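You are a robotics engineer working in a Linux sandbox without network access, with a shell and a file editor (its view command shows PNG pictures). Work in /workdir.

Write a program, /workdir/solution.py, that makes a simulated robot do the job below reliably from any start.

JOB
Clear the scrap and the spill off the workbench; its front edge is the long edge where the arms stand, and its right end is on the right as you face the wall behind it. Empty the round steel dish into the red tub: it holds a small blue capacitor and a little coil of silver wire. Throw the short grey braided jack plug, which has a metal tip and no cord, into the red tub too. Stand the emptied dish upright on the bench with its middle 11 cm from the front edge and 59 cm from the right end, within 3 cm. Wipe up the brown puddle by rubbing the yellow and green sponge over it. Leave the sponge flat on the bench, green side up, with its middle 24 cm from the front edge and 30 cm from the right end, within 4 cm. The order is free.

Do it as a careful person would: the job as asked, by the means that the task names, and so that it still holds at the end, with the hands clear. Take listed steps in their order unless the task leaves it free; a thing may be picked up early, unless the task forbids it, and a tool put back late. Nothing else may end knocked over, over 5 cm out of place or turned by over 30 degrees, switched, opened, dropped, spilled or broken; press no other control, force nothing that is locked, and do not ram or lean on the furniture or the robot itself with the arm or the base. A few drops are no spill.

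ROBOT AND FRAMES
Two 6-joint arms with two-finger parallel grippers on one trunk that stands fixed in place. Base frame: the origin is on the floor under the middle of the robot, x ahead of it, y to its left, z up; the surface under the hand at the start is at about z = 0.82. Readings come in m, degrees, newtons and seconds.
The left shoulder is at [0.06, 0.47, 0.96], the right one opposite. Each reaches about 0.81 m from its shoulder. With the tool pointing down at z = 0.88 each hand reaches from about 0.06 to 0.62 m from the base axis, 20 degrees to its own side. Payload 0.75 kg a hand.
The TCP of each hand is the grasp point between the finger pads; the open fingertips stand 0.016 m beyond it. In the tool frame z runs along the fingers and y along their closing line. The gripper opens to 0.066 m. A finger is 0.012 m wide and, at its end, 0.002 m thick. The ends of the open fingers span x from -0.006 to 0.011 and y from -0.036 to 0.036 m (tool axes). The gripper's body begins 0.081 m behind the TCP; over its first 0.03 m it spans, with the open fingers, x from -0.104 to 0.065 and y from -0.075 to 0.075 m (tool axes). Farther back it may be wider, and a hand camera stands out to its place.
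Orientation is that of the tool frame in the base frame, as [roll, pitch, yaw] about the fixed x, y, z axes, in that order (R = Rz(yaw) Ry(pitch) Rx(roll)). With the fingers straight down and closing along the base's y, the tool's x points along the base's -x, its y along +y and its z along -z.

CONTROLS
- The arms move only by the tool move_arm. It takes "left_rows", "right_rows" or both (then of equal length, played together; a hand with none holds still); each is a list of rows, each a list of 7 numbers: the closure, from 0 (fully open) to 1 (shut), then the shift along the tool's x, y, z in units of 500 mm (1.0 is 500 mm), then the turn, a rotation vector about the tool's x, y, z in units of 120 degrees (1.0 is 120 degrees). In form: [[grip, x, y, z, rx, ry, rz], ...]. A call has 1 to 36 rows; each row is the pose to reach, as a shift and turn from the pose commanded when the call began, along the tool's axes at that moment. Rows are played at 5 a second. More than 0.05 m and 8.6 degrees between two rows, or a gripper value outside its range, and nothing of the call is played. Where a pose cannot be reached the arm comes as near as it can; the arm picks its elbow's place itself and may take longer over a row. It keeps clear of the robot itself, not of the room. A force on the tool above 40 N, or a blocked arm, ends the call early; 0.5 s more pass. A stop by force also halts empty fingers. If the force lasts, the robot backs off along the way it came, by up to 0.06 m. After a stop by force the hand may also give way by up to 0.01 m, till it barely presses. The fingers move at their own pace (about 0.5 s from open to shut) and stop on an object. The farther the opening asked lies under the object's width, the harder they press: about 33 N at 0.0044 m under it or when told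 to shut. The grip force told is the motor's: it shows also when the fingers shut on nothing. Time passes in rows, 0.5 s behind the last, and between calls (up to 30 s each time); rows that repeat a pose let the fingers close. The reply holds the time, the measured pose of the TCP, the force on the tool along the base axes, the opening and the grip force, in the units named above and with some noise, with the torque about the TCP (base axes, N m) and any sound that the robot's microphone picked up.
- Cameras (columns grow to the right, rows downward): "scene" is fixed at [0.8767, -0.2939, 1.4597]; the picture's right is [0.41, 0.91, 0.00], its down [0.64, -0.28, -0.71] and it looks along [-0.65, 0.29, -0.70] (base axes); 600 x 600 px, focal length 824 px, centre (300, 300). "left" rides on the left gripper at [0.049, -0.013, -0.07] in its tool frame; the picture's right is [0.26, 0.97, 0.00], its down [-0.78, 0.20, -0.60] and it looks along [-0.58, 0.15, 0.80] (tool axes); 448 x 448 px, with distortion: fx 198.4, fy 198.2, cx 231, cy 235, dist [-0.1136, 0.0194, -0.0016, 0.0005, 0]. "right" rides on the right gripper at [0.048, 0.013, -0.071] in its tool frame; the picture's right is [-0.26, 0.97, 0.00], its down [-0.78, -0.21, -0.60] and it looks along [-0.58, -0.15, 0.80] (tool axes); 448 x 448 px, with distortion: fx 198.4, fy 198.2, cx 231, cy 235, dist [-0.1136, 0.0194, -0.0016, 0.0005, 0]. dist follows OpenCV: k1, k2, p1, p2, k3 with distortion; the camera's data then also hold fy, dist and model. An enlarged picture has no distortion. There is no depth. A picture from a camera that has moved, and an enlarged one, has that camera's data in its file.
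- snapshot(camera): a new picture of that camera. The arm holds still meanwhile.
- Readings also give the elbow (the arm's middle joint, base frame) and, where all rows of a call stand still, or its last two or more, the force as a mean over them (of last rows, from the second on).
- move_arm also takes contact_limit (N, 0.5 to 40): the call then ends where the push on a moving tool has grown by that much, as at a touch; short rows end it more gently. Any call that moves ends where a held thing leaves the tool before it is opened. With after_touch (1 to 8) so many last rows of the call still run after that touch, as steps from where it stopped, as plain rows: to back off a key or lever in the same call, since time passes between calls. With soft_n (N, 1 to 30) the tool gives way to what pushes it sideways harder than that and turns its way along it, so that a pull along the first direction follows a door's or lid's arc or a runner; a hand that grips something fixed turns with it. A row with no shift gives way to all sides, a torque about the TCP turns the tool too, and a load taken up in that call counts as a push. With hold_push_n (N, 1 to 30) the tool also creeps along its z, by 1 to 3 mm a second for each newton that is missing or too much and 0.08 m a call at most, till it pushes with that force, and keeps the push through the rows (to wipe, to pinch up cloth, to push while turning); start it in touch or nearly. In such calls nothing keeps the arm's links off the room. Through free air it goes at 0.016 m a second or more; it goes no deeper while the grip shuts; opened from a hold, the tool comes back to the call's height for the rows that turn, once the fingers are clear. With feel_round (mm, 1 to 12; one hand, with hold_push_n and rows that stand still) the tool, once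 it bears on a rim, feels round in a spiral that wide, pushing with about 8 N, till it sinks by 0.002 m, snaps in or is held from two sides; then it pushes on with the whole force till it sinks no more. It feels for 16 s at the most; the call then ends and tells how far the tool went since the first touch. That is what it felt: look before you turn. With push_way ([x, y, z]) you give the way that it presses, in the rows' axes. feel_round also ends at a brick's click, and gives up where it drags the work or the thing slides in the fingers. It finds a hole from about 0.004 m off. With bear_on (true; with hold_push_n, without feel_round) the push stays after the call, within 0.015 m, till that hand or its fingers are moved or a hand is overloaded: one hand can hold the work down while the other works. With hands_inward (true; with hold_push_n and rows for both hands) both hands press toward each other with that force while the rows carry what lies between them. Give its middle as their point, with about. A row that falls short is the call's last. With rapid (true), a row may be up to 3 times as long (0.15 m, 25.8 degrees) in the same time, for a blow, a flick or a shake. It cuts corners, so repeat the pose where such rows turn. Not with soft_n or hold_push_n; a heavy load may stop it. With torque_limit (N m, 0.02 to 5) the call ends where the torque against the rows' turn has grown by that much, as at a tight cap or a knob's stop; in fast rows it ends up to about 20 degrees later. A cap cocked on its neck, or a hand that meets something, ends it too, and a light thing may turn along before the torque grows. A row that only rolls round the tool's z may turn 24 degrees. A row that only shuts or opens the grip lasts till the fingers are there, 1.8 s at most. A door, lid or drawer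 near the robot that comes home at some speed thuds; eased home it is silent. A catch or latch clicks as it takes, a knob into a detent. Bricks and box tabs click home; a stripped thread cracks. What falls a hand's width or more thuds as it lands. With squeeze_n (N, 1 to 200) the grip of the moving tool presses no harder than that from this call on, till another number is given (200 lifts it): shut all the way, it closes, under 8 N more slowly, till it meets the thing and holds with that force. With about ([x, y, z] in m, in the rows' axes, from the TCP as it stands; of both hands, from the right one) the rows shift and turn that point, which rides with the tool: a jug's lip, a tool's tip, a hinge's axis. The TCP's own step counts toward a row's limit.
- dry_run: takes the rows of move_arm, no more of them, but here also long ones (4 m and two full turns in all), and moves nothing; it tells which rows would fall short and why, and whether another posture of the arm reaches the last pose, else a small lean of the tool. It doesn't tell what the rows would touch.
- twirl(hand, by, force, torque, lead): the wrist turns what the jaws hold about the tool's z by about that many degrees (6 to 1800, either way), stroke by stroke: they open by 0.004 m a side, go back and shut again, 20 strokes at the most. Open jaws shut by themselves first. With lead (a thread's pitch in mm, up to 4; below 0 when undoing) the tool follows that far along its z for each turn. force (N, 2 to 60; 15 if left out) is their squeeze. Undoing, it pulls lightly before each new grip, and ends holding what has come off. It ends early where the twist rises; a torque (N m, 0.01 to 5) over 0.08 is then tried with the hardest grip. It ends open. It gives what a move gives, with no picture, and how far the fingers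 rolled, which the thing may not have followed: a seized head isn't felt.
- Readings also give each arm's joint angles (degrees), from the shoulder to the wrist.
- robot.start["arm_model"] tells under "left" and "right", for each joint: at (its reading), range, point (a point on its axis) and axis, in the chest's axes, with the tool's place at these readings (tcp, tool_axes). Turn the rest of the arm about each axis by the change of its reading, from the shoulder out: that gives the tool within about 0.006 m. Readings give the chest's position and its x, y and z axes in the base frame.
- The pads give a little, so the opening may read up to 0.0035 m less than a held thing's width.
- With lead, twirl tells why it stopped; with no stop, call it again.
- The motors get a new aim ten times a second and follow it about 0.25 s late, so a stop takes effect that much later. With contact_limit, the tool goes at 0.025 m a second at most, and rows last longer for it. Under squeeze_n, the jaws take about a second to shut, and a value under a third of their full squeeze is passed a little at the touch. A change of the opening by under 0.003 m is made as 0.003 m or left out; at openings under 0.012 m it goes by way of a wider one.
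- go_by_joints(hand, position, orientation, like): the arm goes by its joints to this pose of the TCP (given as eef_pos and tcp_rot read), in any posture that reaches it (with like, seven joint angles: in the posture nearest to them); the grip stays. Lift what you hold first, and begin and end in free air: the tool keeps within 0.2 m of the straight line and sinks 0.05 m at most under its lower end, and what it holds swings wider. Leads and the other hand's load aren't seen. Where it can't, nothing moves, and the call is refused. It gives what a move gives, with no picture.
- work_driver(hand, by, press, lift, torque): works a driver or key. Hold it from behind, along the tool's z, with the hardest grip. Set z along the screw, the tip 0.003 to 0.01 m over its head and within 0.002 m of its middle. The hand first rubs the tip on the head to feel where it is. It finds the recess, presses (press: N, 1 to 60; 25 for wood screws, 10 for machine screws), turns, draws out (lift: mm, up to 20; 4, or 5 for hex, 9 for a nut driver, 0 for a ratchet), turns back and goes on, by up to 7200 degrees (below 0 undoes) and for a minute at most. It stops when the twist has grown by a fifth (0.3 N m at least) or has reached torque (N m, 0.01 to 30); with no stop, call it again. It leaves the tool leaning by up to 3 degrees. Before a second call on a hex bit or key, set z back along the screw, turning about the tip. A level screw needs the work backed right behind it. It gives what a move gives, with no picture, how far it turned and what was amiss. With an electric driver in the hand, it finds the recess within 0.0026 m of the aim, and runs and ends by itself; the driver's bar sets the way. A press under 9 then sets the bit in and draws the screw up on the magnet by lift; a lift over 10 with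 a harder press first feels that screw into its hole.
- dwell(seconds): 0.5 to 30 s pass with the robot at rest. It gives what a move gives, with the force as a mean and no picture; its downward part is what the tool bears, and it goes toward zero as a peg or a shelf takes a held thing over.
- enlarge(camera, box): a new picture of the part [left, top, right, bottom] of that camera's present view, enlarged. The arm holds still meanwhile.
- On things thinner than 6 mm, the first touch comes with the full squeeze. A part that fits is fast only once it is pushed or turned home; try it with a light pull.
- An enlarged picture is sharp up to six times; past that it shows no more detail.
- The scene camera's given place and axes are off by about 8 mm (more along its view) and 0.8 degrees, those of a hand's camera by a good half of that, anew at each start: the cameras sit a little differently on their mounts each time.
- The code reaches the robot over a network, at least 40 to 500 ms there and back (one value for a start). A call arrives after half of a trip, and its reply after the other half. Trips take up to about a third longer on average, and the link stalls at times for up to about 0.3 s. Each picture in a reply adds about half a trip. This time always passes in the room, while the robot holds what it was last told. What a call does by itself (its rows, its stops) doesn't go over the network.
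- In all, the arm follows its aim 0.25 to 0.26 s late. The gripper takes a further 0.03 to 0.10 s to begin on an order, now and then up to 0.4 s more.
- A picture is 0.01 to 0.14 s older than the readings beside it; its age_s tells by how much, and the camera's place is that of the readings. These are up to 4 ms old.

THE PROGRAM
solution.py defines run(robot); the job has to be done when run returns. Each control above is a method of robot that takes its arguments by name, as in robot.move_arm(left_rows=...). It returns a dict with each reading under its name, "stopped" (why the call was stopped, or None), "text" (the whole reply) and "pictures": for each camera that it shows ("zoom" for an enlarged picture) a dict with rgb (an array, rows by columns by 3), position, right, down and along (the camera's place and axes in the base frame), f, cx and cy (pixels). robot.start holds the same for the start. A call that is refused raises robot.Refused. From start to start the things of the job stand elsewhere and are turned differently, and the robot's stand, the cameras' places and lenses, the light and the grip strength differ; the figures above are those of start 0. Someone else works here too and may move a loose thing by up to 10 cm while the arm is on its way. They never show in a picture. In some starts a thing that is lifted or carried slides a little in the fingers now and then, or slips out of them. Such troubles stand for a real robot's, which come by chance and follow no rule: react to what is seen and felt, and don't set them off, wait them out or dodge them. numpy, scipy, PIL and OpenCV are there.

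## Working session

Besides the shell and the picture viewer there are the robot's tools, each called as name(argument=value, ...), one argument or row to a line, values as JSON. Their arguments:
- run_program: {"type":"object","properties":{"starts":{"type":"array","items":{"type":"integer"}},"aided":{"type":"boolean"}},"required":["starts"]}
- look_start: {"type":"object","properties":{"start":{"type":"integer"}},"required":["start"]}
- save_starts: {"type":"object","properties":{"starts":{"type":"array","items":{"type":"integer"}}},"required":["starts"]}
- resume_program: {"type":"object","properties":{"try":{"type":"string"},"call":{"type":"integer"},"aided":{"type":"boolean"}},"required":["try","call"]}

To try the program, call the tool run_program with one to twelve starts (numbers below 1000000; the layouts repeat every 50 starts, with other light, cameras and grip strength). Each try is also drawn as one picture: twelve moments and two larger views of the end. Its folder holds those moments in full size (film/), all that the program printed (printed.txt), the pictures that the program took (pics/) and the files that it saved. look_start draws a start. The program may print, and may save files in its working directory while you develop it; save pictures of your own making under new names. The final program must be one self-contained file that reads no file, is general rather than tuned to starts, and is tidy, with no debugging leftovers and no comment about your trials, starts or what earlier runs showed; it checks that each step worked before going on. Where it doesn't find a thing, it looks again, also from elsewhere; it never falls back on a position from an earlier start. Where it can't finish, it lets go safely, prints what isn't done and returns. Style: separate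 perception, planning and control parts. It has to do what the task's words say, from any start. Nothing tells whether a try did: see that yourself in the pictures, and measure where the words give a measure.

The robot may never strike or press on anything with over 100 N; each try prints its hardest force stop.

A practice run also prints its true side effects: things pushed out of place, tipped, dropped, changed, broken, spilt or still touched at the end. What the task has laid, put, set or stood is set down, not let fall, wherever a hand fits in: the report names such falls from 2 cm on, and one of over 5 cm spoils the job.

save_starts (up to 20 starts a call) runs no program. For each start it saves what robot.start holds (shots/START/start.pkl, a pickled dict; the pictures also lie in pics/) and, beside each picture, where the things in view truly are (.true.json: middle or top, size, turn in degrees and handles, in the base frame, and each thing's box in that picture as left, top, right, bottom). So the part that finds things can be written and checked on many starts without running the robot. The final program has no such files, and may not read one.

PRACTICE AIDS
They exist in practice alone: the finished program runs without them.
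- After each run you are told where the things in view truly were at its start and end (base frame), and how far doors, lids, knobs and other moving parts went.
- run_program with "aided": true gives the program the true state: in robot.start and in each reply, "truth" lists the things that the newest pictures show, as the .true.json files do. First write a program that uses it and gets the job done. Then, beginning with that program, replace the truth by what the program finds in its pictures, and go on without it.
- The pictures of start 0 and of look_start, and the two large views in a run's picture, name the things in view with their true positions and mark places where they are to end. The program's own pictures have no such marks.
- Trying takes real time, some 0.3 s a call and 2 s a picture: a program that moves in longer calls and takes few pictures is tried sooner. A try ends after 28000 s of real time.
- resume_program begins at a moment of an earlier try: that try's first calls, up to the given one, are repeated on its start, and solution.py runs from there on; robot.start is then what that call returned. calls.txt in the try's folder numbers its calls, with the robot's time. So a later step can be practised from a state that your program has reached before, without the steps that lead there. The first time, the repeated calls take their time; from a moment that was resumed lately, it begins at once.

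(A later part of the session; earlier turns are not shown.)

```bash
cd /workdir; cat src/20_plan.py
```

```text
# ---------------------------------------------------------------- planning: reach and clearance

def excess(value, easy, limit):
    """Zero up to easy, one at limit, and prohibitive beyond it."""
    share = np.maximum((value - easy) / (limit - easy), 0)
    return np.where(share > 1, 100 + share, share ** 2)


FEASIBLE = 100  # plans that cost less break no limit


class Arm:
    """One arm's geometry, and how its true tool pose lies against the readings."""

    def __init__(self, model, chest):
        points = np.array(model["point"]) + chest
        self.shoulder = points[1]
        self.upper, self.fore = distance(points[1], points[3]), distance(points[3], points[5])
        self.hand = distance(points[5], np.add(model["tcp"], chest))
        self.offset, self.twist = np.zeros(3), np.eye(3)

    def true(self, read):
        return Pose(read.p + self.offset, self.twist @ read.R)

    def as_read(self, true):
        return Pose(true.p - self.offset, self.twist.T @ true.R)

    def outward(self, xy):
        """The heading from the shoulder to a place."""
        return bearing(np.asarray(xy)[..., :2] - self.shoulder[:2])

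    def joints(self, read):
        """The angles at waist, shoulder and elbow and the wrist's swivel, bend and roll for poses as read."""
        wrist = read.p - self.hand * read.R[..., 2]
        out, up = np.linalg.norm(wrist[..., :2] - self.shoulder[:2], axis=-1), wrist[..., 2] - self.shoulder[2]
        elbow = np.arccos(np.clip((out ** 2 + up ** 2 - self.upper ** 2 - self.fore ** 2) / (2 * self.upper * self.fore), -1, 1))
        lean = np.arctan2(out, up) - np.arctan2(self.fore * np.sin(elbow), self.upper + self.fore * np.cos(elbow))
        waist = self.outward(wrist)
        m = np.swapaxes(turn(UP, waist) @ turn(Y_AXIS, np.degrees(lean + elbow)), -1, -2) @ read.R
        rest = [lean, elbow, np.arctan2(m[..., 1, 2], m[..., 0, 2]), np.arccos(np.clip(m[..., 2, 2], -1, 1)),
                np.arctan2(m[..., 2, 1], -m[..., 2, 0])]
        return np.stack([waist, *np.degrees(rest)], -1)

    def forearm(self, joints):
        """The forearm's pose at the wrist, its z pointing away from the elbow."""
        waist, lean, elbow = np.moveaxis(joints[..., :3], -1, 0)
        upper, fore = (turn(UP, waist) @ turn(Y_AXIS, angle) for angle in (lean, lean + elbow))
        return Pose(self.shoulder + self.upper * upper[..., 2] + self.fore * fore[..., 2], fore)

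    def tool(self, joints):
        swivel, bend, roll = np.moveaxis(joints[..., 3:], -1, 0)
        forearm = self.forearm(joints)
        orientation = forearm.R @ turn(UP, swivel) @ turn(Y_AXIS, bend) @ turn(UP, roll)
        return Pose(forearm.p + self.hand * orientation[..., 2], orientation)

    def links(self, poses):
        """Points along the forearm."""
        return self.forearm(self.joints(self.as_read(poses))) @ np.outer([0, -0.08, -0.16], UP)

    def strain(self, poses):
        """The cost of poses by how near they bring the joints to their ends."""
        _, lean, elbow, swivel, bend, roll = np.moveaxis(self.joints(self.as_read(poses)), -1, 0)
        return (excess(-elbow, -52, -20) + excess(elbow, 130, 145) + excess(lean, 62, 77)
                + excess(-bend, -38, -16) + excess(bend, 105, 121)
                + excess(np.abs(swivel), 90, 160) + excess(np.abs(roll), 90, 165))


def tool_orientation(yaw, tilt=0.0, lean_heading=None):
    """Fingers down, closing across the heading yaw, then tilted so that they point towards lean_heading (or yaw)."""
    axis = at_height(heading((yaw if lean_heading is None else lean_heading) - 90.0), -BENCH_Z)
    return turn(axis, tilt) @ turn(UP, yaw) @ FINGERS_DOWN


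def finger_points(opening):
    """Points on the fingers' hull in the tool frame, from the tips up."""
    back = np.array([0, 0.008, 0.016, 0.026, 0.038, 0.052, 0.07])
    return np.array([(x, side * (opening / 2 + y), FINGERTIP - 0.001 - b) for b in back for side in (-1, 1)
                     for x in (-0.005 - 0.3 * b, 0.006 + 0.22 * b) for y in (0, 0.002 + 0.48 * b)])


def box_points(xs, ys, zs):
    return [(x, y, z) for x in xs for y in ys for z in zs]


# The fingers' rail, the housing behind it, the camera in front of it, and the wrist.
BODY_POINTS = np.array(box_points((-0.035, 0.035), (-0.075, -0.037, 0, 0.037, 0.075), (-0.081, -0.111))
                       + box_points((-0.104, -0.07), (-0.025, 0.025), (-0.088, -0.135))
                       + box_points((0.065,), (-0.03, 0, 0.03), (-0.06, -0.111))
                       + [(0.04 * c, 0.04 * s, -0.17) for c, s in heading(np.arange(0, 360, 60))])
FOREARM_RADIUS = 0.045
PLATFORM_FRONT, PLATFORM_TOP = 0.19, 0.90


def hull_points(shape):
    """Points round the foot and the top of a shape, in its own frame."""
    spokes = heading(np.arange(15, 360, 30.0))
    ring = np.sign(spokes) * (np.array([shape.length, shape.width]) / 2 - shape.corner) + shape.corner * spokes
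    ring = np.r_[ring, (ring + np.roll(ring, 1, axis=0)) / 2]
    return np.concatenate([np.c_[ring, np.full(len(ring), z)] for z in (0, shape.height)])


class Room:
    """What stands in the way."""

    def __init__(self, things):
        self.things = [thing for thing in things if thing is not None]

    def plus(self, *things):
        return Room([*self.things, *things])

    def gap(self, points):
        """The least distance of each set of points from the things and from the robot's own platform."""
        gaps = [np.maximum(points[..., 0] - PLATFORM_FRONT, points[..., 2] - PLATFORM_TOP)]
        gaps += [np.maximum(thing.outside(points), points[..., 2] - BENCH_Z - thing.shape.height) for thing in self.things]
        return np.min(gaps, axis=0).min(-1)

    def cost(self, arm, poses, opening, load=None, touched=()):
        """The cost of tool poses by reach and clearance. Fingers and load may come near the things in touched."""
        whole = self.plus(*touched)
        body, links = poses @ BODY_POINTS, arm.links(poses)
        body_gap = np.minimum(whole.gap(body), body[..., 2].min(-1) - BENCH_Z)
        link_gap = np.minimum(whole.gap(links), links[..., 2].min(-1) - BENCH_Z) - FOREARM_RADIUS
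        low_points = finger_points(opening) if load is None else np.r_[finger_points(opening), load]
        return (arm.strain(poses) + excess(-body_gap, -0.03, -0.004) + excess(-link_gap, -0.05, -0.01)
                + excess(-self.gap(poses @ low_points), -0.018, -0.002))


def arm_yaw(arm, pose):
    """The tool's yaw, counted so that the way from one value to another stays within the wrist's range."""
    outward = arm.outward(pose.p)
    return outward + wrapped(bearing(pose.R[:, 1]) - 90 - outward)


def route(arm, room, start, goal, opening, load=None):
    """The lowest clear path of the form up, across, down; as poses, with its cost."""
    swing = arm_yaw(arm, goal) - arm_yaw(arm, start)
    unswung = Pose(goal.p, turn(UP, -swing) @ goal.R)
    count = 2 + int(max(distance(start.p, goal.p) / 0.015, abs(swing) / 8))
    across = [start.toward(unswung, share) for share in np.linspace(0, 1, count)]
    across = Pose.stack([Pose(pose.p, turn(UP, swing * share) @ pose.R) for pose, share in zip(across, np.linspace(0, 1, count))])
    options = []
    for least in min(start.p[2], goal.p[2]) + np.arange(0, 0.15, 0.01):
        path = across.shifted(np.maximum(least - across.p[:, 2:], 0) * UP)
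        options.append((room.cost(arm, path, opening, load)[1:].max() + 4 * (least - BENCH_Z), path))
    cost, path = min(options, key=lambda option: option[0])
    return [path[k] for k in range(count)] + [goal], cost


# ---------------------------------------------------------------- planning: the steps

@dataclass(frozen=True, eq=False)
class Grasp:
    """A tool pose on a thing, given in the thing's own frame."""
    hand: str
    on_thing: Pose
    opening: float
    cost: float

    def pose(self, thing):
        return thing.pose @ self.on_thing


def with_tips_at(xy, height, orientation, opening):
    """The tool pose with the middle of its fingertips over xy and their lowest corner at this height."""
    tips = finger_points(opening)[:8] @ orientation.T
    return Pose(at_height(xy, height - tips[:, 2].min()) - FINGERTIP * orientation[:, 2] * (1, 1, 0), orientation)


def grasp_cost(arm, room, thing, pose, opening, hover):
    poses = Pose.stack([pose.raised(height) for height in (0, hover / 2, hover)])
    return room.cost(arm, poses, opening, touched=[thing]).max(0)


def plan_pinches(arms, room, thing, opening, tip_height, hover):
    """Grasps across a thing's width, the best first."""
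    grasps = []
    for hand, arm in arms.items():
        for yaw in (thing.yaw, thing.yaw + 180):
            leans = [(tilt, yaw) for tilt in (0, 12, -12, 24, -24, 36)] + [(tilt, yaw + side) for tilt in (8, 16) for side in (90, -90)]
            for tilt, lean_heading in leans:
                pose = with_tips_at(thing.xy, tip_height, tool_orientation(yaw, tilt, lean_heading), opening)
                awkward = abs(tilt) / 30 if lean_heading == yaw else tilt / 8
                cost = grasp_cost(arm, room, thing, pose, opening, hover) + awkward
                grasps.append(Grasp(hand, thing.pose.inverse() @ pose, opening, cost))
    return sorted(grasps, key=lambda grasp: grasp.cost)


# The sponge is as wide as the open jaws. One finger goes down beside it and keeps nudging it while the other follows.
# For each stage: the roll, and how far the first fingertip is beside the sponge and over its top.
STRADDLE = [(12, 0.004, 0.035), (12, 0.004, 0.008), (12, 0.004, -0.008), (12, -0.002, -0.008), (0, -0.006, -0.010), (0, -0.008, -0.021)]


def plan_straddle(arms, room, sponge):
    """The best way of getting a finger down either side of the sponge, as (cost, hand, tool poses in its frame)."""
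    options = []
    for hand, arm in arms.items():
        for yaw, tilt, side in product((0, 180), (0, 12, -12, 24, -24), (-1, 1)):
            level = tool_orientation(yaw, tilt)
            tip = np.array([0, side * np.sign(level[1, 1]) * FULL_OPENING / 2, FINGERTIP - 0.001])
            stages = []
            for roll, beside, over in STRADDLE:
                orientation = turn(X_AXIS, -side * roll) @ level
                stages.append(Pose(np.array([0, side * (FULL_OPENING / 2 + beside), SPONGE.height + over]) - orientation @ tip, orientation))
            cost = room.cost(arm, sponge.pose @ Pose.stack(stages), FULL_OPENING, touched=[sponge]).max()
            options.append((cost + abs(tilt) / 20, hand, stages))
    return min(options, key=lambda option: option[0])


def plan_drop(arm, room, tub, held, opening):
    """The tool poses over and in the tub for letting go of a small thing, and their cost; held are its points."""
    options = []
    points = np.r_[finger_points(opening), held]
    for tilt in (0, 10, 20, 30, 40):
        for yaw in arm.outward(tub.xy) + np.array([0, -30, 30]):
            orientation = tool_orientation(yaw, tilt, arm.outward(tub.xy))
            for height in (0.016, 0.026, 0.036, 0.046):
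                pose = with_tips_at(tub.xy + heading(arm.outward(tub.xy)) * np.tan(np.radians(tilt)) * (TUB.height - height) / 2,
                                    height, orientation, opening)
                placed = pose @ points
                pose = pose.raised(max(BENCH_Z + 0.008 - placed[:, 2].min(), 0))
                placed = pose @ points
                free = np.maximum(-tub.outside(placed) - 0.003, placed[:, 2] - BENCH_Z - TUB.height).min()
                over = pose.raised(BENCH_Z + TUB.height + 0.02 - placed[:, 2].min())
                cost = room.cost(arm, Pose.stack([pose, over]), opening, touched=[tub]).max()
                options.append((cost + excess(-free, -0.016, -0.006) + 25 * height + tilt / 60, over, pose))
    return min(options, key=lambda option: option[0])


DISH_OPENING = 0.022
DISH_HOVER = 0.05
POUR_TILTS = np.arange(0, 131, 10)
POUR_YAWS = np.arange(-140, 141, 10)


def rim_grip(tilt, side):
    """The tool's pose in the dish's frame for a grip on its wall; the fingers point along x, tilted from upright."""
    tip_height = 0.011
    middle = 0.55 * (DISH.height - tip_height) * np.tan(np.radians(tilt))
    return with_tips_at((middle, side * (DISH.corner - 0.002)), tip_height, tool_orientation(0.0, tilt), 0.0).raised(-BENCH_Z)


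def plan_dish_stand(arm, room, xy, grip, capacitor=None):
    """The dish's yaw that best suits taking or leaving it at a place with this grip; as (cost, Thing)."""
    yaws = np.arange(0, 360, 7.5)
    dish = Thing(DISH, np.asarray(xy))
    poses = Pose(np.tile(at_height(xy), (len(yaws), 1)), turn(UP, yaws)) @ grip
    costs = np.max([room.cost(arm, poses.raised(height), DISH_OPENING, touched=[dish]) for height in (0, DISH_HOVER)], axis=0)
    costs += np.abs(wrapped(bearing(poses.R[..., 1]) - 90 - arm.outward(xy))) / 300
    if capacitor is not None:
        gap = capacitor.outside(poses @ finger_points(DISH_OPENING)[:16]).min(-1)
        costs += np.clip(1 - gap / 0.008, 0, 1.5)
    return costs.min(), replace(dish, yaw=yaws[costs.argmin()])


def plan_pour(arm, room, tub, grip):
    """The cost and the poses of the held dish as it tips over the tub, from level to past upright.

    For each part of the rim that could serve as the lip, the dish's yaw along the way is found by dynamic programming.
    """
    load = grip.inverse() @ hull_points(DISH)[::2]
    tilts = POUR_TILTS[:, None] + 0.0 * POUR_YAWS
    yaws = arm.outward(tub.xy) + POUR_YAWS + 0.0 * tilts
    apart = np.abs(np.subtract.outer(POUR_YAWS, POUR_YAWS))
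    best = (np.inf, None)
    for lip_angle in bearing(grip.p) + np.arange(80, 281, 20):
        lip = np.r_[DISH.corner * heading(lip_angle), DISH.height]
        orientations = turn(UP, yaws) @ turn(np.r_[heading(lip_angle + 90), 0], tilts)
        lips = at_height(tub.xy - 0.012 * heading(yaws + lip_angle), TUB.height + 0.015)
        lips[..., 2] += DISH.height * np.maximum(np.cos(np.radians(tilts)), 0)
        dishes = Pose(lips - orientations @ lip, orientations)
        lifts = np.maximum(BENCH_Z + 0.028 - ((dishes @ grip) @ BODY_POINTS)[..., 2].min(-1), 0)
        dishes = dishes.shifted(lifts[..., None] * UP)
        costs = room.plus(tub).cost(arm, dishes @ grip, 0.005, load) + excess(lifts, 0, 0.045) * 4
        wrist = arm.joints(arm.as_read(dishes @ grip))[..., 3:]
        total, ways = costs[0], []
        for k in range(1, len(POUR_TILTS)):
            swing = np.abs(wrist[k, :, None] - wrist[k - 1, None, :]).max(-1)
            step = total + excess(apart, 0, 21) / (2 if POUR_TILTS[k] < 70 else 1) + excess(swing, 15, 45)
            ways.append(step.argmin(1))
            total = step.min(1) + costs[k]
        columns = [total.argmin()]
        for way in ways[::-1]:
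            columns.insert(0, way[columns[0]])
        cost = total.min() if total.min() >= FEASIBLE else total.min() / 5
        if cost < best[0]:
            best = (cost, [dishes[k, column] for k, column in enumerate(columns)])
    return best


def plan_dish_grasp(arms, room, dish, capacitor, destination, tub=None):
    """The best grip for bringing the dish to a place, by way of a pour into the tub if one is given."""
    options = []
    for (hand, arm), tilt, side in product(arms.items(), (20, 32, 42, 52), (-1, 1)):
        grip = rim_grip(tilt, side)
        cost, turned = plan_dish_stand(arm, room.plus(tub), dish.xy, grip, capacitor)
        cost += plan_dish_stand(arm, room.plus(tub), destination, grip)[0] + tilt / 100
        options.append((Grasp(hand, dish.pose.inverse() @ turned.pose @ grip, DISH_OPENING, cost), grip))
    best = None
    for grasp, grip in sorted(options, key=lambda option: option[0].cost):
        if best is not None and grasp.cost >= best.cost:
            break
        if tub is not None and grasp.cost < FEASIBLE:
            grasp = replace(grasp, cost=grasp.cost + plan_pour(arms[grasp.hand], room, tub, grip)[0])
        if best is None or grasp.cost < best.cost:
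            best = grasp
    return best


SPONGE_GRIP = 0.042


def plan_wipe(arm, room, spill, grip):
    """The cost and the poses of the held sponge for rubbing to and fro over the places in spill, clear of the things."""
    load = grip.inverse() @ hull_points(SPONGE)
    edges = np.r_[finger_points(SPONGE_GRIP), load]
    spill = spill[::len(spill) // 400 + 1]
    best = (np.inf, None)
    for yaw in np.arange(0, 360, 15):
        axes = heading(np.array([yaw, yaw + 90]))
        low, high = (spill @ axes.T).min(0), (spill @ axes.T).max(0)
        middle, half = (low + high) / 2, np.maximum((high - low) / 2 - (0.022, 0.0), (0, 0.022))
        if arm.strain(Thing(SPONGE, middle @ axes, yaw).pose @ grip) >= FEASIBLE:
            continue
        stroke = np.linspace(-half[1], half[1], int(half[1] / 0.003))
        lanes = np.linspace(-half[0], half[0], int(np.ceil(half[0] / 0.014)) + 1)
        wanted = (middle + [(lane, side) for lane in lanes for side in (*stroke, *stroke[::-1])]) @ axes
        places = Grid.around(middle @ axes, 0.1, 0.004).points().reshape(-1, 3)
        orientation = turn(UP, yaw)
        places = places[room.gap((Pose(places, np.tile(orientation, (len(places), 1, 1))) @ grip) @ edges) > 0.007]
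        if not len(places):
            continue
        path = places[np.linalg.norm(wanted[:, None] - places[:, :2], axis=-1).argmin(1)]
        passes = (Thing(SPONGE, np.zeros(2), yaw).outside(spill[:, None] - path[:, :2]) < -0.006).sum(1)
        sponges = Pose(path, np.tile(orientation, (len(path), 1, 1)))
        cost = room.cost(arm, sponges @ grip, SPONGE_GRIP).max() + 60 * np.mean(np.maximum(1 - passes / 8, 0))
        cost += 100 * max(np.linalg.norm(np.diff(path, axis=0), axis=-1).max() - 0.03, 0)
        if cost < best[0]:
            best = (cost, [sponges[k] for k in range(len(path))])
    return best


def plan_sponge_rest(arm, room, xy, grip):
    """The sponge's place, and the shift that draws the open jaws off along its length, where they don't catch it."""
    options = []
    for yaw, way in product(np.arange(0, 360, 15), (-1, 1)):
        sponge = Thing(SPONGE, xy, yaw)
        pose, shift = sponge.pose @ grip, np.r_[way * 0.068 * heading(yaw), 0]
        poses = Pose.stack([pose, pose.shifted(shift / 2), pose.shifted(shift), pose.shifted(shift).raised(0.04)])
        cost = room.cost(arm, poses, FULL_OPENING).max() + excess(-room.gap(sponge.pose @ hull_points(SPONGE)), -0.02, 0.0)
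        options.append((cost + abs(wrapped(bearing(pose.R[:, 1]) - 90)) / 90 + 8 * shift[0], sponge, shift))
    return min(options, key=lambda option: option[0])
```

```bash
cd /workdir; cat src/30_control.py src/40_job.py
```

```text
# ---------------------------------------------------------------- control

class Stopped(Failed):
    """A move ended early."""


class Hand:
    """Moves one tool along true poses, taking up the play that friction gives each joint."""
    PLAY = np.array([0.15, 0.95, 0.55, 0.2, 0.25, 0.15])
    ROWS_A_CALL = 22

    def __init__(self, robot, readings, name):
        self.robot, self.readings, self.name = robot, readings, name
        self.arm = Arm(readings["arm_model"][name], np.array(readings["chest position"]))
        self.slack = np.zeros(6)  # how far each joint's command leads the joint
        self.aimed_opening = FULL_OPENING

    @property
    def read(self):
        angles = self.readings[self.name + "_tcp_rot"]
        return Pose(np.array(self.readings[self.name + "_eef_pos"]), Rotation.from_euler("xyz", angles, degrees=True).as_matrix())

    @property
    def pose(self):
        return self.arm.true(self.read)

    @property
    def opening(self):
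        return self.readings[self.name + "_width"]

    def _send(self, steps, **options):
        closure = float(np.clip(1 - self.aimed_opening / FULL_OPENING, 0, 1))
        rows = [[closure, *(step.p / 0.5).tolist(), *(turn_between(np.eye(3), step.R) / 120).tolist()] for step in steps]
        try:
            reply = self.robot.move_arm(**{self.name + "_rows": rows}, **options)
        except self.robot.Refused as refusal:
            raise Stopped(f"the {self.name} arm refused a move: {refusal}") from refusal
        self.readings.update(reply)
        if reply["stopped"]:
            self.slack = np.zeros(6)
            raise Stopped(reply["stopped"])

    def _play(self, poses, **options):
        joints, slack, steps = self.arm.joints(self.read), self.slack, []
        commanded = self.arm.tool(joints + slack).inverse()
        for goal in self.arm.joints(self.arm.as_read(Pose.stack(poses))):
            joints, slack = goal, np.clip(slack + 6 * wrapped(goal - joints), -self.PLAY, self.PLAY)
            steps.append(commanded @ self.arm.tool(joints + slack))
        self._send(steps, **options)
        self.slack = np.clip(wrapped(joints + slack - self.arm.joints(self.read)), -self.PLAY, self.PLAY)

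    def follow(self, path, step=0.02, swing=5.0, **options):
        """Goes through the poses of a path, by at most this step and this swing in a row."""
        poses = [self.pose]
        for goal in path:
            start = poses[-1]
            count = int(max(distance(start.p, goal.p) / step, np.linalg.norm(turn_between(start.R, goal.R)) / swing)) + 1
            poses += [start.toward(goal, (k + 1) / count) for k in range(count)]
        for first in range(1, len(poses), self.ROWS_A_CALL):
            self._play(poses[first:first + self.ROWS_A_CALL], **options)

    def settle(self, goal, tolerance=0.001, tries=4):
        """Corrects what is left of the way to a pose."""
        for _ in range(tries):
            if distance(self.pose.p, goal.p) < tolerance:
                return
            self.follow([goal], step=0.005)

    def go(self, goal, step=0.008, tolerance=0.001, tries=3):
        self.follow([goal], step)
        self.settle(goal, tolerance, tries)

    def set_opening(self, opening, **options):
        """Moves the fingers and waits for them. A soft thing that gives way can end the call early, so it is repeated."""
        self.aimed_opening = opening
        for _ in range(4):
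            with suppress(Stopped):
                return self._send([Pose(np.zeros(3), np.eye(3))] * 5, **options)


class Cameras:
    """Takes pictures and ties them to one map of the bench."""

    def __init__(self, robot, hands):
        self.robot, self.hands = robot, hands
        self.map = BenchMap()
        self.tints = {}
        self.scene_pose = View(robot.start["pictures"]["scene"]).pose
        self.given_mounts = {name: hand.read.inverse() @ View(robot.start["pictures"][name]).pose for name, hand in hands.items()}
        self.mounts = dict(self.given_mounts)

    def _take(self, camera):
        view = View(self.robot.snapshot(camera=camera)["pictures"][camera], self.tints.get(camera))
        self.tints[camera] = view.tint
        return view

    def scene(self):
        return self._take("scene").at(self.scene_pose)

    def glance(self, hand):
        """The view from a hand at its pose as read, and the tool's pose as read."""
        view = self._take(hand.name)
        return view, view.pose @ self.given_mounts[hand.name].inverse()

    def locate(self, hand, view, read, opening, search):
        """Finds the true pose of a hand's view and learns from it how the arm's readings err. None if it can't."""
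        mount = self.mounts[hand.name]
        view.fingers = finger_mask(view, mount, opening)
        located = self.map.locate(view.at(hand.arm.true(read) @ mount), search)
        if located is not None:
            true = located.pose @ mount.inverse()
            hand.arm.offset, hand.arm.twist = true.p - read.p, true.R @ read.R.T
        return located

    def look(self, hand):
        """The view from a hand at its true pose, or failing that at the pose last learnt."""
        view, read = self.glance(hand)
        for search in (22, 60):
            located = self.locate(hand, view, read, hand.opening, search)
            if located is not None:
                return located
        return view.at(hand.arm.true(read) @ self.mounts[hand.name])

    def zoom(self, view, point, radius, hand=None):
        """An enlarged picture of what lies round a point in the latest view of the scene camera, or of a hand's."""
        camera, size = hand.name if hand else "scene", view.rgb.shape[0]
        side = int(np.clip(2 * radius * view.focal[0] / distance(point, view.pose.p), size / 6, size))
        left, top = np.clip(np.round(view.project(point) - side / 2), 0, size - side).astype(int).tolist()
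        picture = self.robot.enlarge(camera=camera, box=[left, top, left + side, top + side])["pictures"]["zoom"]
        close = View(picture, view.tint).at(view.pose)
        if hand:
            close.fingers = finger_mask(close, self.mounts[camera], hand.opening)
        return close


# ---------------------------------------------------------------- the job

SURVEY_PLACES = {"right": [(0.33, -0.16, 1.06), (0.36, -0.33, 1.10), (0.31, -0.44, 1.11)],
                 "left": [(0.36, 0.03, 1.04), (0.38, 0.30, 1.04)]}
PARKED = {"left": Pose(np.array([0.27, 0.42, 1.08]), FINGERS_DOWN), "right": Pose(np.array([0.27, -0.42, 1.10]), FINGERS_DOWN)}
SAFE_Z = 1.10
FINDERS = {"tub": find_tub, "dish": find_dish, "sponge": find_sponge,
           "plug": lambda *where: next(iter(find_plugs(*where)), None)}


class Job:
    def __init__(self, robot):
        readings = dict(robot.start)
        self.hands = {name: Hand(robot, readings, name) for name in HANDS}
        self.arms = {name: hand.arm for name, hand in self.hands.items()}
        self.cameras = Cameras(robot, self.hands)
        self.edges = None
        self.things = {}

    def room(self, *without):
        return Room(thing for name, thing in self.things.items() if name not in without)

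    def travel(self, hand, goal, room, load=None, step=0.02):
        hand.follow(route(hand.arm, room, hand.pose, goal, hand.aimed_opening, load)[0], step)

    def park(self, hand):
        goal = PARKED[hand.name]
        if distance(hand.pose.p, goal.p) > 0.05:
            self.travel(hand, goal, self.room())

    def survey(self):
        """Calibrates the cameras against each other and finds the bench's edges."""
        cameras, shots = self.cameras, []
        for name, places in SURVEY_PLACES.items():
            hand = self.hands[name]
            if name == "right":
                hand.follow([hand.pose.raised(max(SAFE_Z - hand.pose.p[2], 0))])
            for place in places:
                hand.follow([Pose(np.array(place), FINGERS_DOWN)], step=0.025)
                shots.append((hand, *cameras.glance(hand)))
            self.park(hand)
        for name, hand in self.hands.items():
            mounts = [calibrate_mount(view, cameras.given_mounts[name], hand.opening) for owner, view, _ in shots if owner is hand]
            mounts = [mount for mount in mounts if mount is not None]
            cameras.mounts[name] = min(mounts, key=lambda mount: sum(distance(mount.p, other.p) for other in mounts))
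        scene = cameras.scene()
        cameras.map.add(scene)
        located = [(view.at(read @ cameras.mounts[hand.name]), read.p, cameras.locate(hand, view, read, hand.opening, 70))
                   for hand, view, read in shots]
        cameras.scene_pose = adjust_scene_camera(scene, [entry for entry in located if entry[2] is not None])
        scene = scene.at(cameras.scene_pose)
        cameras.map = BenchMap()
        cameras.map.add(scene)
        views = [scene] + [cameras.locate(hand, view, read, hand.opening, 50) for hand, view, read in shots]
        views = [view for view in views if view is not None]
        for view in views[1:]:
            cameras.map.add(view)
        self.edges = find_edges(views)
        return views

    # ------------------------------------------------------------ finding things

    def refresh(self, view, *names):
        """Updates the things that a view shows; says whether it showed them all."""
        found = {name: FINDERS[name](view, self.things[name].xy, 0.13) for name in names}
        for name, thing in found.items():
            if thing is not None:
                self.things[name] = thing.turned_like(self.things[name])
        return all(found.values())

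    def find_plug(self, view):
        others = self.room("plug")
        for plug in find_plugs(view):
            if self.edges.depth(plug.xy) > 0 and others.gap(at_height(plug.xy)[None]) > 0.008:
                close = find_plugs(self.cameras.zoom(view, at_height(plug.xy), 0.06), plug.xy, 0.015)
                if close:
                    return close[0]
        return None

    # ------------------------------------------------------------ the steps

    def throw_plug(self):
        plug = self.things["plug"]
        grasp = plan_pinches(self.arms, self.room("plug"), plug, 0.026, 0.0, 0.04)[0]
        hand = self.hands[grasp.hand]
        hand.aimed_opening = grasp.opening
        self.travel(hand, grasp.pose(plug).raised(0.04), self.room())
        for height in (0.012, 0.0):
            self.refresh(self.cameras.look(hand), "plug")
            hand.follow([grasp.pose(self.things["plug"]).raised(height)], 0.004)
        self.cameras.look(hand)
        hand.set_opening(0.0)
        hand.follow([hand.pose.raised(0.025)], 0.005)
        self.cameras.look(hand)
        del self.things["plug"]
        held = grasp.on_thing.inverse() @ hull_points(PLUG)
        _, over, _ = plan_drop(hand.arm, self.room("tub"), self.things["tub"], held, 0.02)
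        self.travel(hand, over, self.room(), held)
        self.refresh(self.cameras.look(hand), "tub")
        _, over, inside = plan_drop(hand.arm, self.room("tub"), self.things["tub"], held, 0.02)
        hand.follow([over, inside], 0.006)
        hand.set_opening(0.02)
        hand.follow([over], 0.008)
        hand.aimed_opening = FULL_OPENING
        hand.follow([over.raised(0.03)])
        view = self.cameras.look(hand)
        self.cameras.zoom(view, at_height(self.things["tub"].xy, 0.02), 0.07, hand)
        self.park(hand)

    def empty_dish(self):
        goal = self.edges.place(*DISH_GOAL)
        scene = self.cameras.scene()
        self.refresh(scene, "dish", "tub", "sponge")
        dish = self.things["dish"]
        capacitor = find_capacitor(self.cameras.zoom(scene, at_height(dish.xy, 0.015), 0.06), dish.xy, 0.04, 0.004)
        grasp = plan_dish_grasp(self.arms, self.room("dish", "tub"), dish, capacitor, goal, self.things["tub"])
        hand = self.hands[grasp.hand]
        hand.aimed_opening = grasp.opening
        self.travel(hand, grasp.pose(dish).raised(DISH_HOVER), self.room())
        for height in (0.026, 0.0):
            self.refresh(self.cameras.look(hand), "dish")
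            hand.go(grasp.pose(self.things["dish"]).raised(height), 0.004, 0.002, 2)
        self.cameras.look(hand)
        hand.set_opening(0.0)
        self.cameras.look(hand)
        hand.follow([hand.pose.raised(0.02)], 0.004)
        self.cameras.look(hand)
        del self.things["dish"]
        grip = grasp.on_thing
        load = grip.inverse() @ hull_points(DISH)
        pour = plan_pour(hand.arm, self.room("tub"), self.things["tub"], grip)[1]
        self.travel(hand, pour[0] @ grip, self.room(), load, 0.012)
        self.refresh(self.cameras.look(hand), "tub")
        self.cameras.scene()
        pour = [pose @ grip for pose in plan_pour(hand.arm, self.room("tub"), self.things["tub"], grip)[1]]
        hand.follow(pour[:10], 0.01, 4)
        for pose in pour[10:]:
            hand.follow([pose], 0.008, 3)
            scene = self.cameras.scene()
            self.cameras.zoom(scene, at_height(self.things["tub"].xy, 0.06), 0.1)
            self.cameras.look(hand)
        hand.follow(pour[::-1], 0.012, 5)
        self.cameras.look(hand)
        stand = plan_dish_stand(hand.arm, self.room(), goal, grip)[1]
        self.travel(hand, (stand.pose @ grip).raised(0.02), self.room(), load, 0.012)
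        self.cameras.look(hand)
        hand.go(stand.pose @ grip, 0.003, 0.002, 2)
        self.cameras.look(hand)
        hand.set_opening(DISH_OPENING)
        self.things["dish"] = stand
        hand.follow([hand.pose.raised(DISH_HOVER)], 0.006)
        view = self.cameras.look(hand)
        self.refresh(view, "dish")
        self.cameras.zoom(view, at_height(self.things["dish"].xy, 0.015), 0.05, hand)
        hand.aimed_opening = FULL_OPENING
        self.park(hand)

    def wipe(self, spill):
        self.refresh(self.cameras.scene(), "dish", "tub", "sponge")
        sponge = self.things["sponge"]
        _, name, stages = plan_straddle(self.arms, self.room("sponge"), sponge)
        hand = self.hands[name]
        self.travel(hand, sponge.pose @ stages[0], self.room())
        self.refresh(self.cameras.look(hand), "sponge")
        sponge = self.things.pop("sponge")
        hand.follow([sponge.pose @ stages[1]], 0.005)
        hand.follow([sponge.pose @ stage for stage in stages[2:]], 0.002, 2)
        self.cameras.look(hand)
        hand.set_opening(SPONGE_GRIP)
        grip = replace(sponge, xy=hand.pose.p[:2] + FINGERTIP * hand.pose.R[:2, 2]).pose.inverse() @ hand.pose
        load = grip.inverse() @ hull_points(SPONGE)
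        hand.follow([hand.pose.raised(0.015)], 0.005)
        strokes = [pose @ grip for pose in plan_wipe(hand.arm, self.room(), spill, grip)[1]]
        self.travel(hand, strokes[0].raised(0.015), self.room(), load)
        self.cameras.look(hand)
        hand.follow([pose.raised(-0.004) for pose in strokes + strokes[::-1]][::2], 0.015)
        hand.follow([strokes[0].raised(0.018)], 0.006)
        _, rest, shift = plan_sponge_rest(hand.arm, self.room(), self.edges.place(*SPONGE_GOAL), grip)
        self.travel(hand, (rest.pose @ grip).raised(0.015), self.room(), load)
        self.cameras.look(hand)
        hand.go(rest.pose @ grip, 0.004, 0.002, 2)
        hand.set_opening(FULL_OPENING)
        self.things["sponge"] = rest
        hand.follow([hand.pose.shifted(shift)], 0.004)
        hand.follow([hand.pose.raised(0.05)], 0.008)
        self.refresh(self.cameras.look(hand), "sponge")
        self.travel(hand, Pose(at_height(spill.mean(0) + (0.02, 0), 0.13), FINGERS_DOWN), self.room())
        self.cameras.look(hand)
        self.park(hand)
        scene = self.cameras.scene()
        for place in (spill.mean(0), self.things["tub"].xy, self.things["dish"].xy):
            self.cameras.zoom(scene, at_height(place, 0.01), 0.08)

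    def run(self):
        scene = self.survey()[0]
        self.things = {"tub": find_tub(scene), "dish": find_dish(scene), "sponge": find_sponge(scene)}
        spill = find_puddle(scene)
        self.things["plug"] = self.find_plug(scene)
        self.throw_plug()
        self.empty_dish()
        self.wipe(spill)


def run(robot):
    Job(robot).run()
```

```bash
cd /workdir/dev; for f in rec.py tail.py lib.py replay.py shots.py hist.py; do echo "#### $f"; cat $f; done
```

```text
#### rec.py


# ================================================================ dev recorder
import pickle, traceback
LOG = []
class _Rec:
    def __init__(s, robot): s._r = robot; s.start = robot.start; s.Refused = robot.Refused; s.n = 0; s.truth = {}; s.t = 0; s._note(robot.start); LOG.append(('start', 0, {}, robot.start))
    def _note(s, r):
        for t in r.get('truth') or []: s.truth[t['name']] = t
        s.t = r.get('time_s', s.t)
    def __getattr__(s, name):
        def call(**kw):
            r = getattr(s._r, name)(**kw); s.n += 1; s._note(r)
            LOG.append((name, s.n, kw, {k: v for k, v in r.items() if k != 'text'}))
            if r.get('stopped'): note('STOP', r['stopped'])
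            if 'sound' in r['text'] or 'heard' in r['text']: note('SOUND', [l for l in r['text'].split('\n') if 'sound' in l or 'heard' in l])
            return r
        return call
REC = None
NOTES = []
def fmt(x):
    if isinstance(x, Thing): return 'Thing(%.4f %.4f %.1f)' % (*x.xy, x.yaw)
    if isinstance(x, Pose): return 'Pose(%s yaw %.1f tilt %.1f)' % (np.round(x.p, 4), bearing(x.R[:, 1]) - 90, np.degrees(np.arccos(np.clip(-x.R[2, 2], -1, 1))))
    if isinstance(x, np.ndarray): return np.array2string(x, precision=4, suppress_small=True)
    if isinstance(x, float): return '%.4g' % x
    if isinstance(x, (list, tuple)) and len(x) < 6: return '[' + ', '.join(map(fmt, x)) + ']'
    return str(x)
def note(*a): NOTES.append('%3d %5.1f ' % (REC.n, REC.t) + ' '.join(map(fmt, a)))
def recorded(body):
    def run(robot):
        global REC
        REC = _Rec(robot)
        try: body(REC)
        except Exception: note(traceback.format_exc()); print(traceback.format_exc()[-150:])
        pickle.dump(LOG, open('log.pkl', 'wb')); open('notes.txt', 'w').write('\n'.join(NOTES) + '\n')
    return run
_look = Cameras.look
def look(self, hand):
    v = _look(self, hand)
    LOG.append(('view', REC.n, dict(hand=hand.name, p=v.pose.p, R=v.pose.R, tint=v.tint, mp=self.mounts[hand.name].p, mR=self.mounts[hand.name].R, opening=hand.opening), {}))
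    note('  look', hand.name, len(v.ties[0]) if hasattr(v, 'ties') else 'NOT LOCATED', hand.pose, np.round(hand.arm.offset * 1000, 1), np.round(turn_between(np.eye(3), hand.arm.twist), 1))
    return v
Cameras.look = look
_scene = Cameras.scene
def scene(self):
    v = _scene(self); LOG.append(('view', REC.n, dict(hand='scene', p=v.pose.p, R=v.pose.R, tint=v.tint), {})); return v
Cameras.scene = scene
_follow = Hand.follow
def follow(self, path, *a, **k):
    _follow(self, path, *a, **k)
    note('    moved', self.name, path[-1], 'err', np.round((self.pose.p - path[-1].p) * 1000, 1), np.round(turn_between(path[-1].R, self.pose.R), 1), 'F', self.readings[self.name + '_force'], 'w', self.opening)
Hand.follow = follow
#### tail.py
NAMES = dict(tub='red battery recycling tub', dish='steel dish', sponge='sponge', plug='braided jack plug', capacitor='blue capacitor', coil='tinned wire coil')
def _wrap(name, show):
    f = globals()[name]
    def g(*a, **k):
        r = f(*a, **k); note(name, *show(r)); return r
    globals()[name] = g
_wrap('plan_pinches', lambda r: (r[0].hand, r[0].cost, r[0].on_thing))
_wrap('plan_drop', lambda r: (r[0], r[2]))
_wrap('plan_dish_grasp', lambda r: (r.hand, r.cost, r.on_thing))
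_wrap('plan_straddle', lambda r: r[:2])
_wrap('plan_wipe', lambda r: (r[0], r[1] and r[1][0], r[1] and len(r[1])))
_wrap('plan_sponge_rest', lambda r: r)
_wrap('route', lambda r: (r[1], max(p.p[2] for p in r[0])))
_wrap('find_capacitor', lambda r: (r,))
_wrap('find_edges', lambda r: (None,) if r is None else (r.corner, bearing(r.inward)))
def _tr(n):
    t = REC.truth.get(NAMES[n]); return None if t is None else (t['centre'], t.get('yaw'), t.get('tilt'))
for _n, _f in list(FINDERS.items()):
    def _g(*a, _n=_n, _f=_f):
        r = _f(*a); note('find', _n, r, 'true', _tr(_n)); return r
    FINDERS[_n] = _g
_so = Hand.set_opening
def so(self, *a, **k):
    _so(self, *a, **k); note('grip', self.name, a, self.opening, self.readings[self.name + '_gripper_force'])
Hand.set_opening = so
_look2 = Cameras.look
def look2(self, hand):
    v = _look2(self, hand)
    if 'truth' in REC.start and hand.aimed_opening < 0.01: note('     held? dish', _tr('dish'), 'cap', _tr('capacitor'), 'coil', _tr('coil'), 'plug', _tr('plug'))
    return v
Cameras.look = look2
run = recorded(run)
#### lib.py
import glob,sys,pickle,time,json
sys.path.insert(0,'/workdir/dev')
from mont import mont
from truth import truth,start
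for _f in sorted(glob.glob('/workdir/src/*.py')): exec(compile(open(_f).read(),_f,'exec'))
def readpose(r,h): return Pose(np.array(r[h+'_eef_pos']),Rotation.from_euler('xyz',r[h+'_tcp_rot'],degrees=True).as_matrix())
def tyaw(t):
    if 'yaw' in t: return t['yaw']
    c=np.array(t['corners']); e=c[1]-c[0]; e2=c[2]-c[1]
    return bearing(e2 if np.linalg.norm(e2)>np.linalg.norm(e) else e)
#### replay.py
import pickle,sys,glob,os
def load(run,current=False):
    """returns (namespace, fake robot) for replaying a logged run"""
    d=glob.glob('/workdir/runs/%s*'%run)[0]; L=pickle.load(open(d+'/log.pkl','rb'))
    src=''.join(open(f).read() for f in sorted(glob.glob('/workdir/src/*.py'))) if current else open(d+'/solution.py').read().split('# ================================================================ dev recorder')[0]
    import types; m=types.ModuleType('sol'); sys.modules['sol']=m; exec(compile(src,'sol','exec'),m.__dict__)
    class End(BaseException): pass
    class Fake:
        class Refused(Exception): pass
        start=L[0][3]; n=0; calls=[e for e in L[1:] if e[0]!='view']
        def __getattr__(s,name):
            def call(**kw):
                if s.n>=len(s.calls) or s.calls[s.n][0]!=name: raise End(s.n)
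                s.n+=1; return dict(s.calls[s.n-1][3],text='')
            return call
    Fake.End=End
    return m,Fake()
#### shots.py
from lib import *
def pics(run,a=0,b=9999,cams=None):
    L=pickle.load(open(glob.glob('/workdir/runs/%s*/log.pkl'%run)[0],'rb'))
    return [(n,c,p) for name,n,kw,r in L if a<=n<=b for c,p in (r.get('pictures') or {}).items() if cams is None or c in cams]
def show(P,cols=4,size=336,out='/workdir/dev/m1.png'):
    ims=[]
    for n,c,p in P:
        im=cv2.resize((255*(p['rgb'][...,::-1]/255.)**0.7).astype(np.uint8),(size,size),interpolation=cv2.INTER_AREA)
        cv2.putText(im,'%d %s'%(n,c),(4,14),0,0.5,(0,255,255),1); ims.append(im)
    mont(ims,cols,out)
if __name__=='__main__':
    P=pics(sys.argv[1],int(sys.argv[2]),int(sys.argv[3]),sys.argv[4].split(',') if len(sys.argv)>4 and sys.argv[4]!='-' else None)
    show(P,*(int(x) for x in sys.argv[5:]))
#### hist.py
import pickle,sys,glob,numpy as np
N=dict(tub='red battery recycling tub', dish='steel dish', sponge='sponge', plug='braided jack plug', cap='blue capacitor', coil='tinned wire coil')
def hist(run,names,a=0,b=9999):
    L=pickle.load(open(glob.glob('/workdir/runs/%s*/log.pkl'%run)[0],'rb')); last={}
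    for name,n,kw,r in L:
        for t in r.get('truth') or []:
            for k in names:
                if t['name']==N[k]:
                    v=np.array(t['centre']+[t.get('yaw',0)/1000,t.get('tilt',0)/1000])
                    if k not in last or np.abs(v-last[k][1]).max()>0.0025:
                        if a<=n<=b: print('  ',k,'(%s)'%(last[k][0] if k in last else ''),n,t['centre'],t.get('yaw'),t.get('tilt'))
                        last[k]=(n,v)
                    else: last[k]=(n,last[k][1])
if __name__=='__main__':
    hist(sys.argv[1],sys.argv[2].split(','),*map(int,sys.argv[3:]))
```

```bash
cd /workdir/dev; for f in held_data.py held_fit2.py t_edge.py t0.py; do echo "#### $f"; cat $f; done; ls ../runs; ls ../runs/012* | head -30; du -sh ../runs; df -h /workdir | tail -1
```

```text
#### held_data.py
from lib import *
import re
def views(run):
    L=pickle.load(open(run+'/log.pkl','rb')); pic={n:r for name,n,kw,r in L if r.get('pictures')}
    for name,n,kw,r in L:
        if name=='view':
            v=View(pic[n]['pictures'][kw['hand']],kw['tint']).at(Pose(kw['p'],kw['R'])); m=None
            if kw['hand']!='scene': m=Pose(kw['mp'],kw['mR']); v.fingers=finger_mask(v,m,kw['opening'])
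            yield n,kw,v,m,{t['name']:t for t in pic[n].get('truth') or []}
if __name__=='__main__':
  D=[]
  for run in sorted(glob.glob('/workdir/runs/01[12]_*')):
    T=open(run+'/notes.txt').read(); g=re.search(r'\n *(\d+) +\S+ plan_dish_grasp (\w+) \S+ Pose\(\[(.*?)\] yaw (\S+) tilt (\S+)\)',T)
    if not g: continue
    p=np.array(g[3].split(),float); grip=Pose(p,tool_orientation(float(g[4]),float(g[5]))); first=None
    for n,kw,v,m,tr in views(run):
        if n>int(g[1]) and kw['hand']==g[2] and kw['opening']<0.01 and 'steel dish' in tr:
            t=tr['steel dish']; tool=v.pose@m.inverse()
            D.append((run[-10:],n,v.rgb,v.tint,v.fingers,dict(focal=v.focal,centre=v.centre,distortion=v.distortion),m.p,m.R,grip.p,grip.R,tool.p,tool.R,t['centre'],t['tilt']))
  pickle.dump(D,open('held.pkl','wb')); print(len(D))
#### held_fit2.py
from held_fit import *
RIM = np.c_[DISH.corner * heading(np.arange(0, 360, 4.0)), np.full(90, DISH.height)]
def rim_strength(view, dish_poses, gap):
    down, right = np.gradient(blur(view.light, 0.7))
    slope = (right + 1j * down) ** 2
    edge = slope / (np.abs(slope) + K ** 2) * ~view.fingers
    uv = view.project(dish_poses @ RIM)
    tangent = (np.roll(uv, 1, -2) - np.roll(uv, -1, -2)) @ (1, 1j)
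    along = sample(blur(edge.real, gap), uv) + 1j * sample(blur(edge.imag, gap), uv)
    over = ((view.pose.p - dish_poses.p) * dish_poses.R[..., 2]).sum(-1) - DISH.height
    w = np.abs(tangent)**S
    return -((along * np.conj(tangent / np.abs(tangent)) ** 2).real*w).sum(-1)/w.sum(-1) * np.clip(over / 0.01, 0, 1) * (1+gap/4)
S=float(sys.argv[2])
K=float(sys.argv[1]) if len(sys.argv)>1 else 0.5
def find_held_dish(view, grip):
    """view in the tool frame"""
    random = np.random.default_rng(0)
    outward = bearing(grip.p)
    wall = Pose(np.r_[DISH.corner * heading(outward), 0.022], turn(UP, outward))
    pinch = grip.inverse() @ wall
    spread = np.array([0.0015, 1e-5, 0.004, 9, 8, 7]); usual = np.array([0, 0, -0.001, 0, -9, 0])
    def dishes(c):
        return pinch @ Pose(c[:, :3], turn(c[:, 3:], 1.0)) @ wall.inverse()
    changes = usual + 1.3*spread * random.normal(size=(3000, 6))
    for gap, scatter in ((3, 0.35), (2, 0.25), (1.5, 0.15), (1, 0.1), (0.7, 0.05), (0.7,0)):
        score = rim_strength(view, dishes(changes), gap) - 0.003 * (((changes - usual) / spread) ** 2).sum(1)
        best = changes[np.argsort(-score)[:60]]
        changes = np.r_[best, np.repeat(best, 16, axis=0) + scatter * spread * random.normal(size=(960, 6))]
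    return dishes(best[:1])[0], score.max(), best[0]
ims=[]; last=None; E=[]
for run,n,v,grip,tool,c,tilt in items():
    nominal=grip.inverse()
    if run!=last: k=0; base=c-(tool@nominal)@np.array([0,0,0.0145]); base[2]=0
    last=run; k+=1; t0=time.time()
    d,s,ch=find_held_dish(v,grip); w=tool@d
    e=(w@np.array([0,0,0.0145])-(c-base))*1000; dt=np.degrees(np.arccos(w.R[2,2]))-tilt
    if k in (1,2,3,8,9,10): E.append([*e,dt,s,*(ch*[1e3,1e3,1e3,1,1,1])])
    if k not in (4,5,6,7) and (np.abs(e).max()>5 or abs(dt)>5): print(run[4:],n,k,e,'%.1f'%dt,'%.2f'%s,ch*[1e3,1e3,1e3,1,1,1])
    if k in(2,9):
        im=(255*(v.rgb[...,::-1]/255.)**0.7).astype(np.uint8).copy()
        for u in v.project(d@RIM[::2]): cv2.circle(im,tuple(np.round(u).astype(int).tolist()),1,(0,255,0),-1)
        im[v.fingers]//=2; im[v.fingers,2]+=60
        ims.append(im[110:300])
mont(ims,3,'m1.png'); print(time.time()-t0); np.set_printoptions(precision=2); print(np.min(E,0)[4],np.mean(E,0),np.std(E,0),sep='\n')
#### t_edge.py
from lib import *
def load(s):
    V=[]
    for rgb,p,R,fo,ce,di,fi,ti in pickle.load(open('edge_start%d.pkl'%s,'rb')):
        v=View(dict(rgb=rgb,right=[1,0,0],down=[0,1,0],along=[0,0,1],position=[0,0,0],f=1,cx=0,cy=0),ti).at(Pose(p,R)); v.focal,v.centre,v.distortion,v.fingers=fo,ce,di,fi; V.append(v)
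    return V
if __name__=='__main__':
    V=load(int(sys.argv[1])); grid = Grid((0.08, -0.80), (0.70, 0.45)); ims=[]
    for v in V:
        s,im=v.plan(grid,0,v.rgb); ims.append(cv2.resize((im[...,::-1]*s[...,None]).astype(np.uint8),None,fx=.55,fy=.55,interpolation=cv2.INTER_AREA))
    grains, bares = zip(*(grain(view, grid) for view in V)); w = np.sum(bares, axis=0)
    ag = (np.sum(grains, axis=0) ** 2 - np.sum(np.square(grains), axis=0)) / np.maximum(w * (w - 1), 1)
    top=grown(grown(blur(ag, 4) > 0.22, -4), 4)
    in_view = np.sum([view.plan(grid, 0.0)[0] & (view.pixel_size(grid.points()) < 0.0028) for view in V], axis=0)
    ims.append(cv2.resize(np.dstack([top*255,top*255,grown(in_view>=2,-15)*120]).astype(np.uint8),None,fx=.55,fy=.55))
    mont(ims,2,'m1.png')
#### t0.py
from t_edge import *
import inspect
src=open('/workdir/src/10_see.py').read(); src=src[src.index('def find_edges'):src.index('def finger_edges')].replace("    if min(front_s","    print(np.round([front_strength,end_strength],2),rough,end=' ')\n    if min(front_s"); exec(src)
for s in range(10):
    d=np.array(truth(s)['steel dish']['centre'][:2])-(0.48,-0.13); t=time.time()
    e=find_edges(load(s))
    print(s,None if e is None else (np.round((e.corner-d-(0.24,-0.54))*1e3,1),round(float(bearing(e.inward)),1),np.round((e.place(*DISH_GOAL)-d-(0.35,0.05))*1e3,1),np.round((e.place(*SPONGE_GOAL)-d-(0.48,-0.24))*1e3,1)),round(time.time()-t,1))
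003_start4
004_start0
005_start1
005_start3
005_start4
006_start0
006_start1
007_start1
007_start4
008_start1
008_start4
009_start4
010_start1
010_start4
011_start0
011_start1
012_start2
012_start3
012_start4
012_start5
012_start6
012_start7
012_start8
012_start9
../runs/012_start2:
calls.txt
film
film.png
log.pkl
notes.txt
pics
printed.txt
solution.py

../runs/012_start3:
calls.txt
film
film.png
log.pkl
notes.txt
pics
printed.txt
solution.py

../runs/012_start4:
calls.txt
film
film.png
log.pkl
notes.txt
pics
printed.txt
solution.py

900M	../runs
/dev/vda        252G  2.5G   79G   4% /
```

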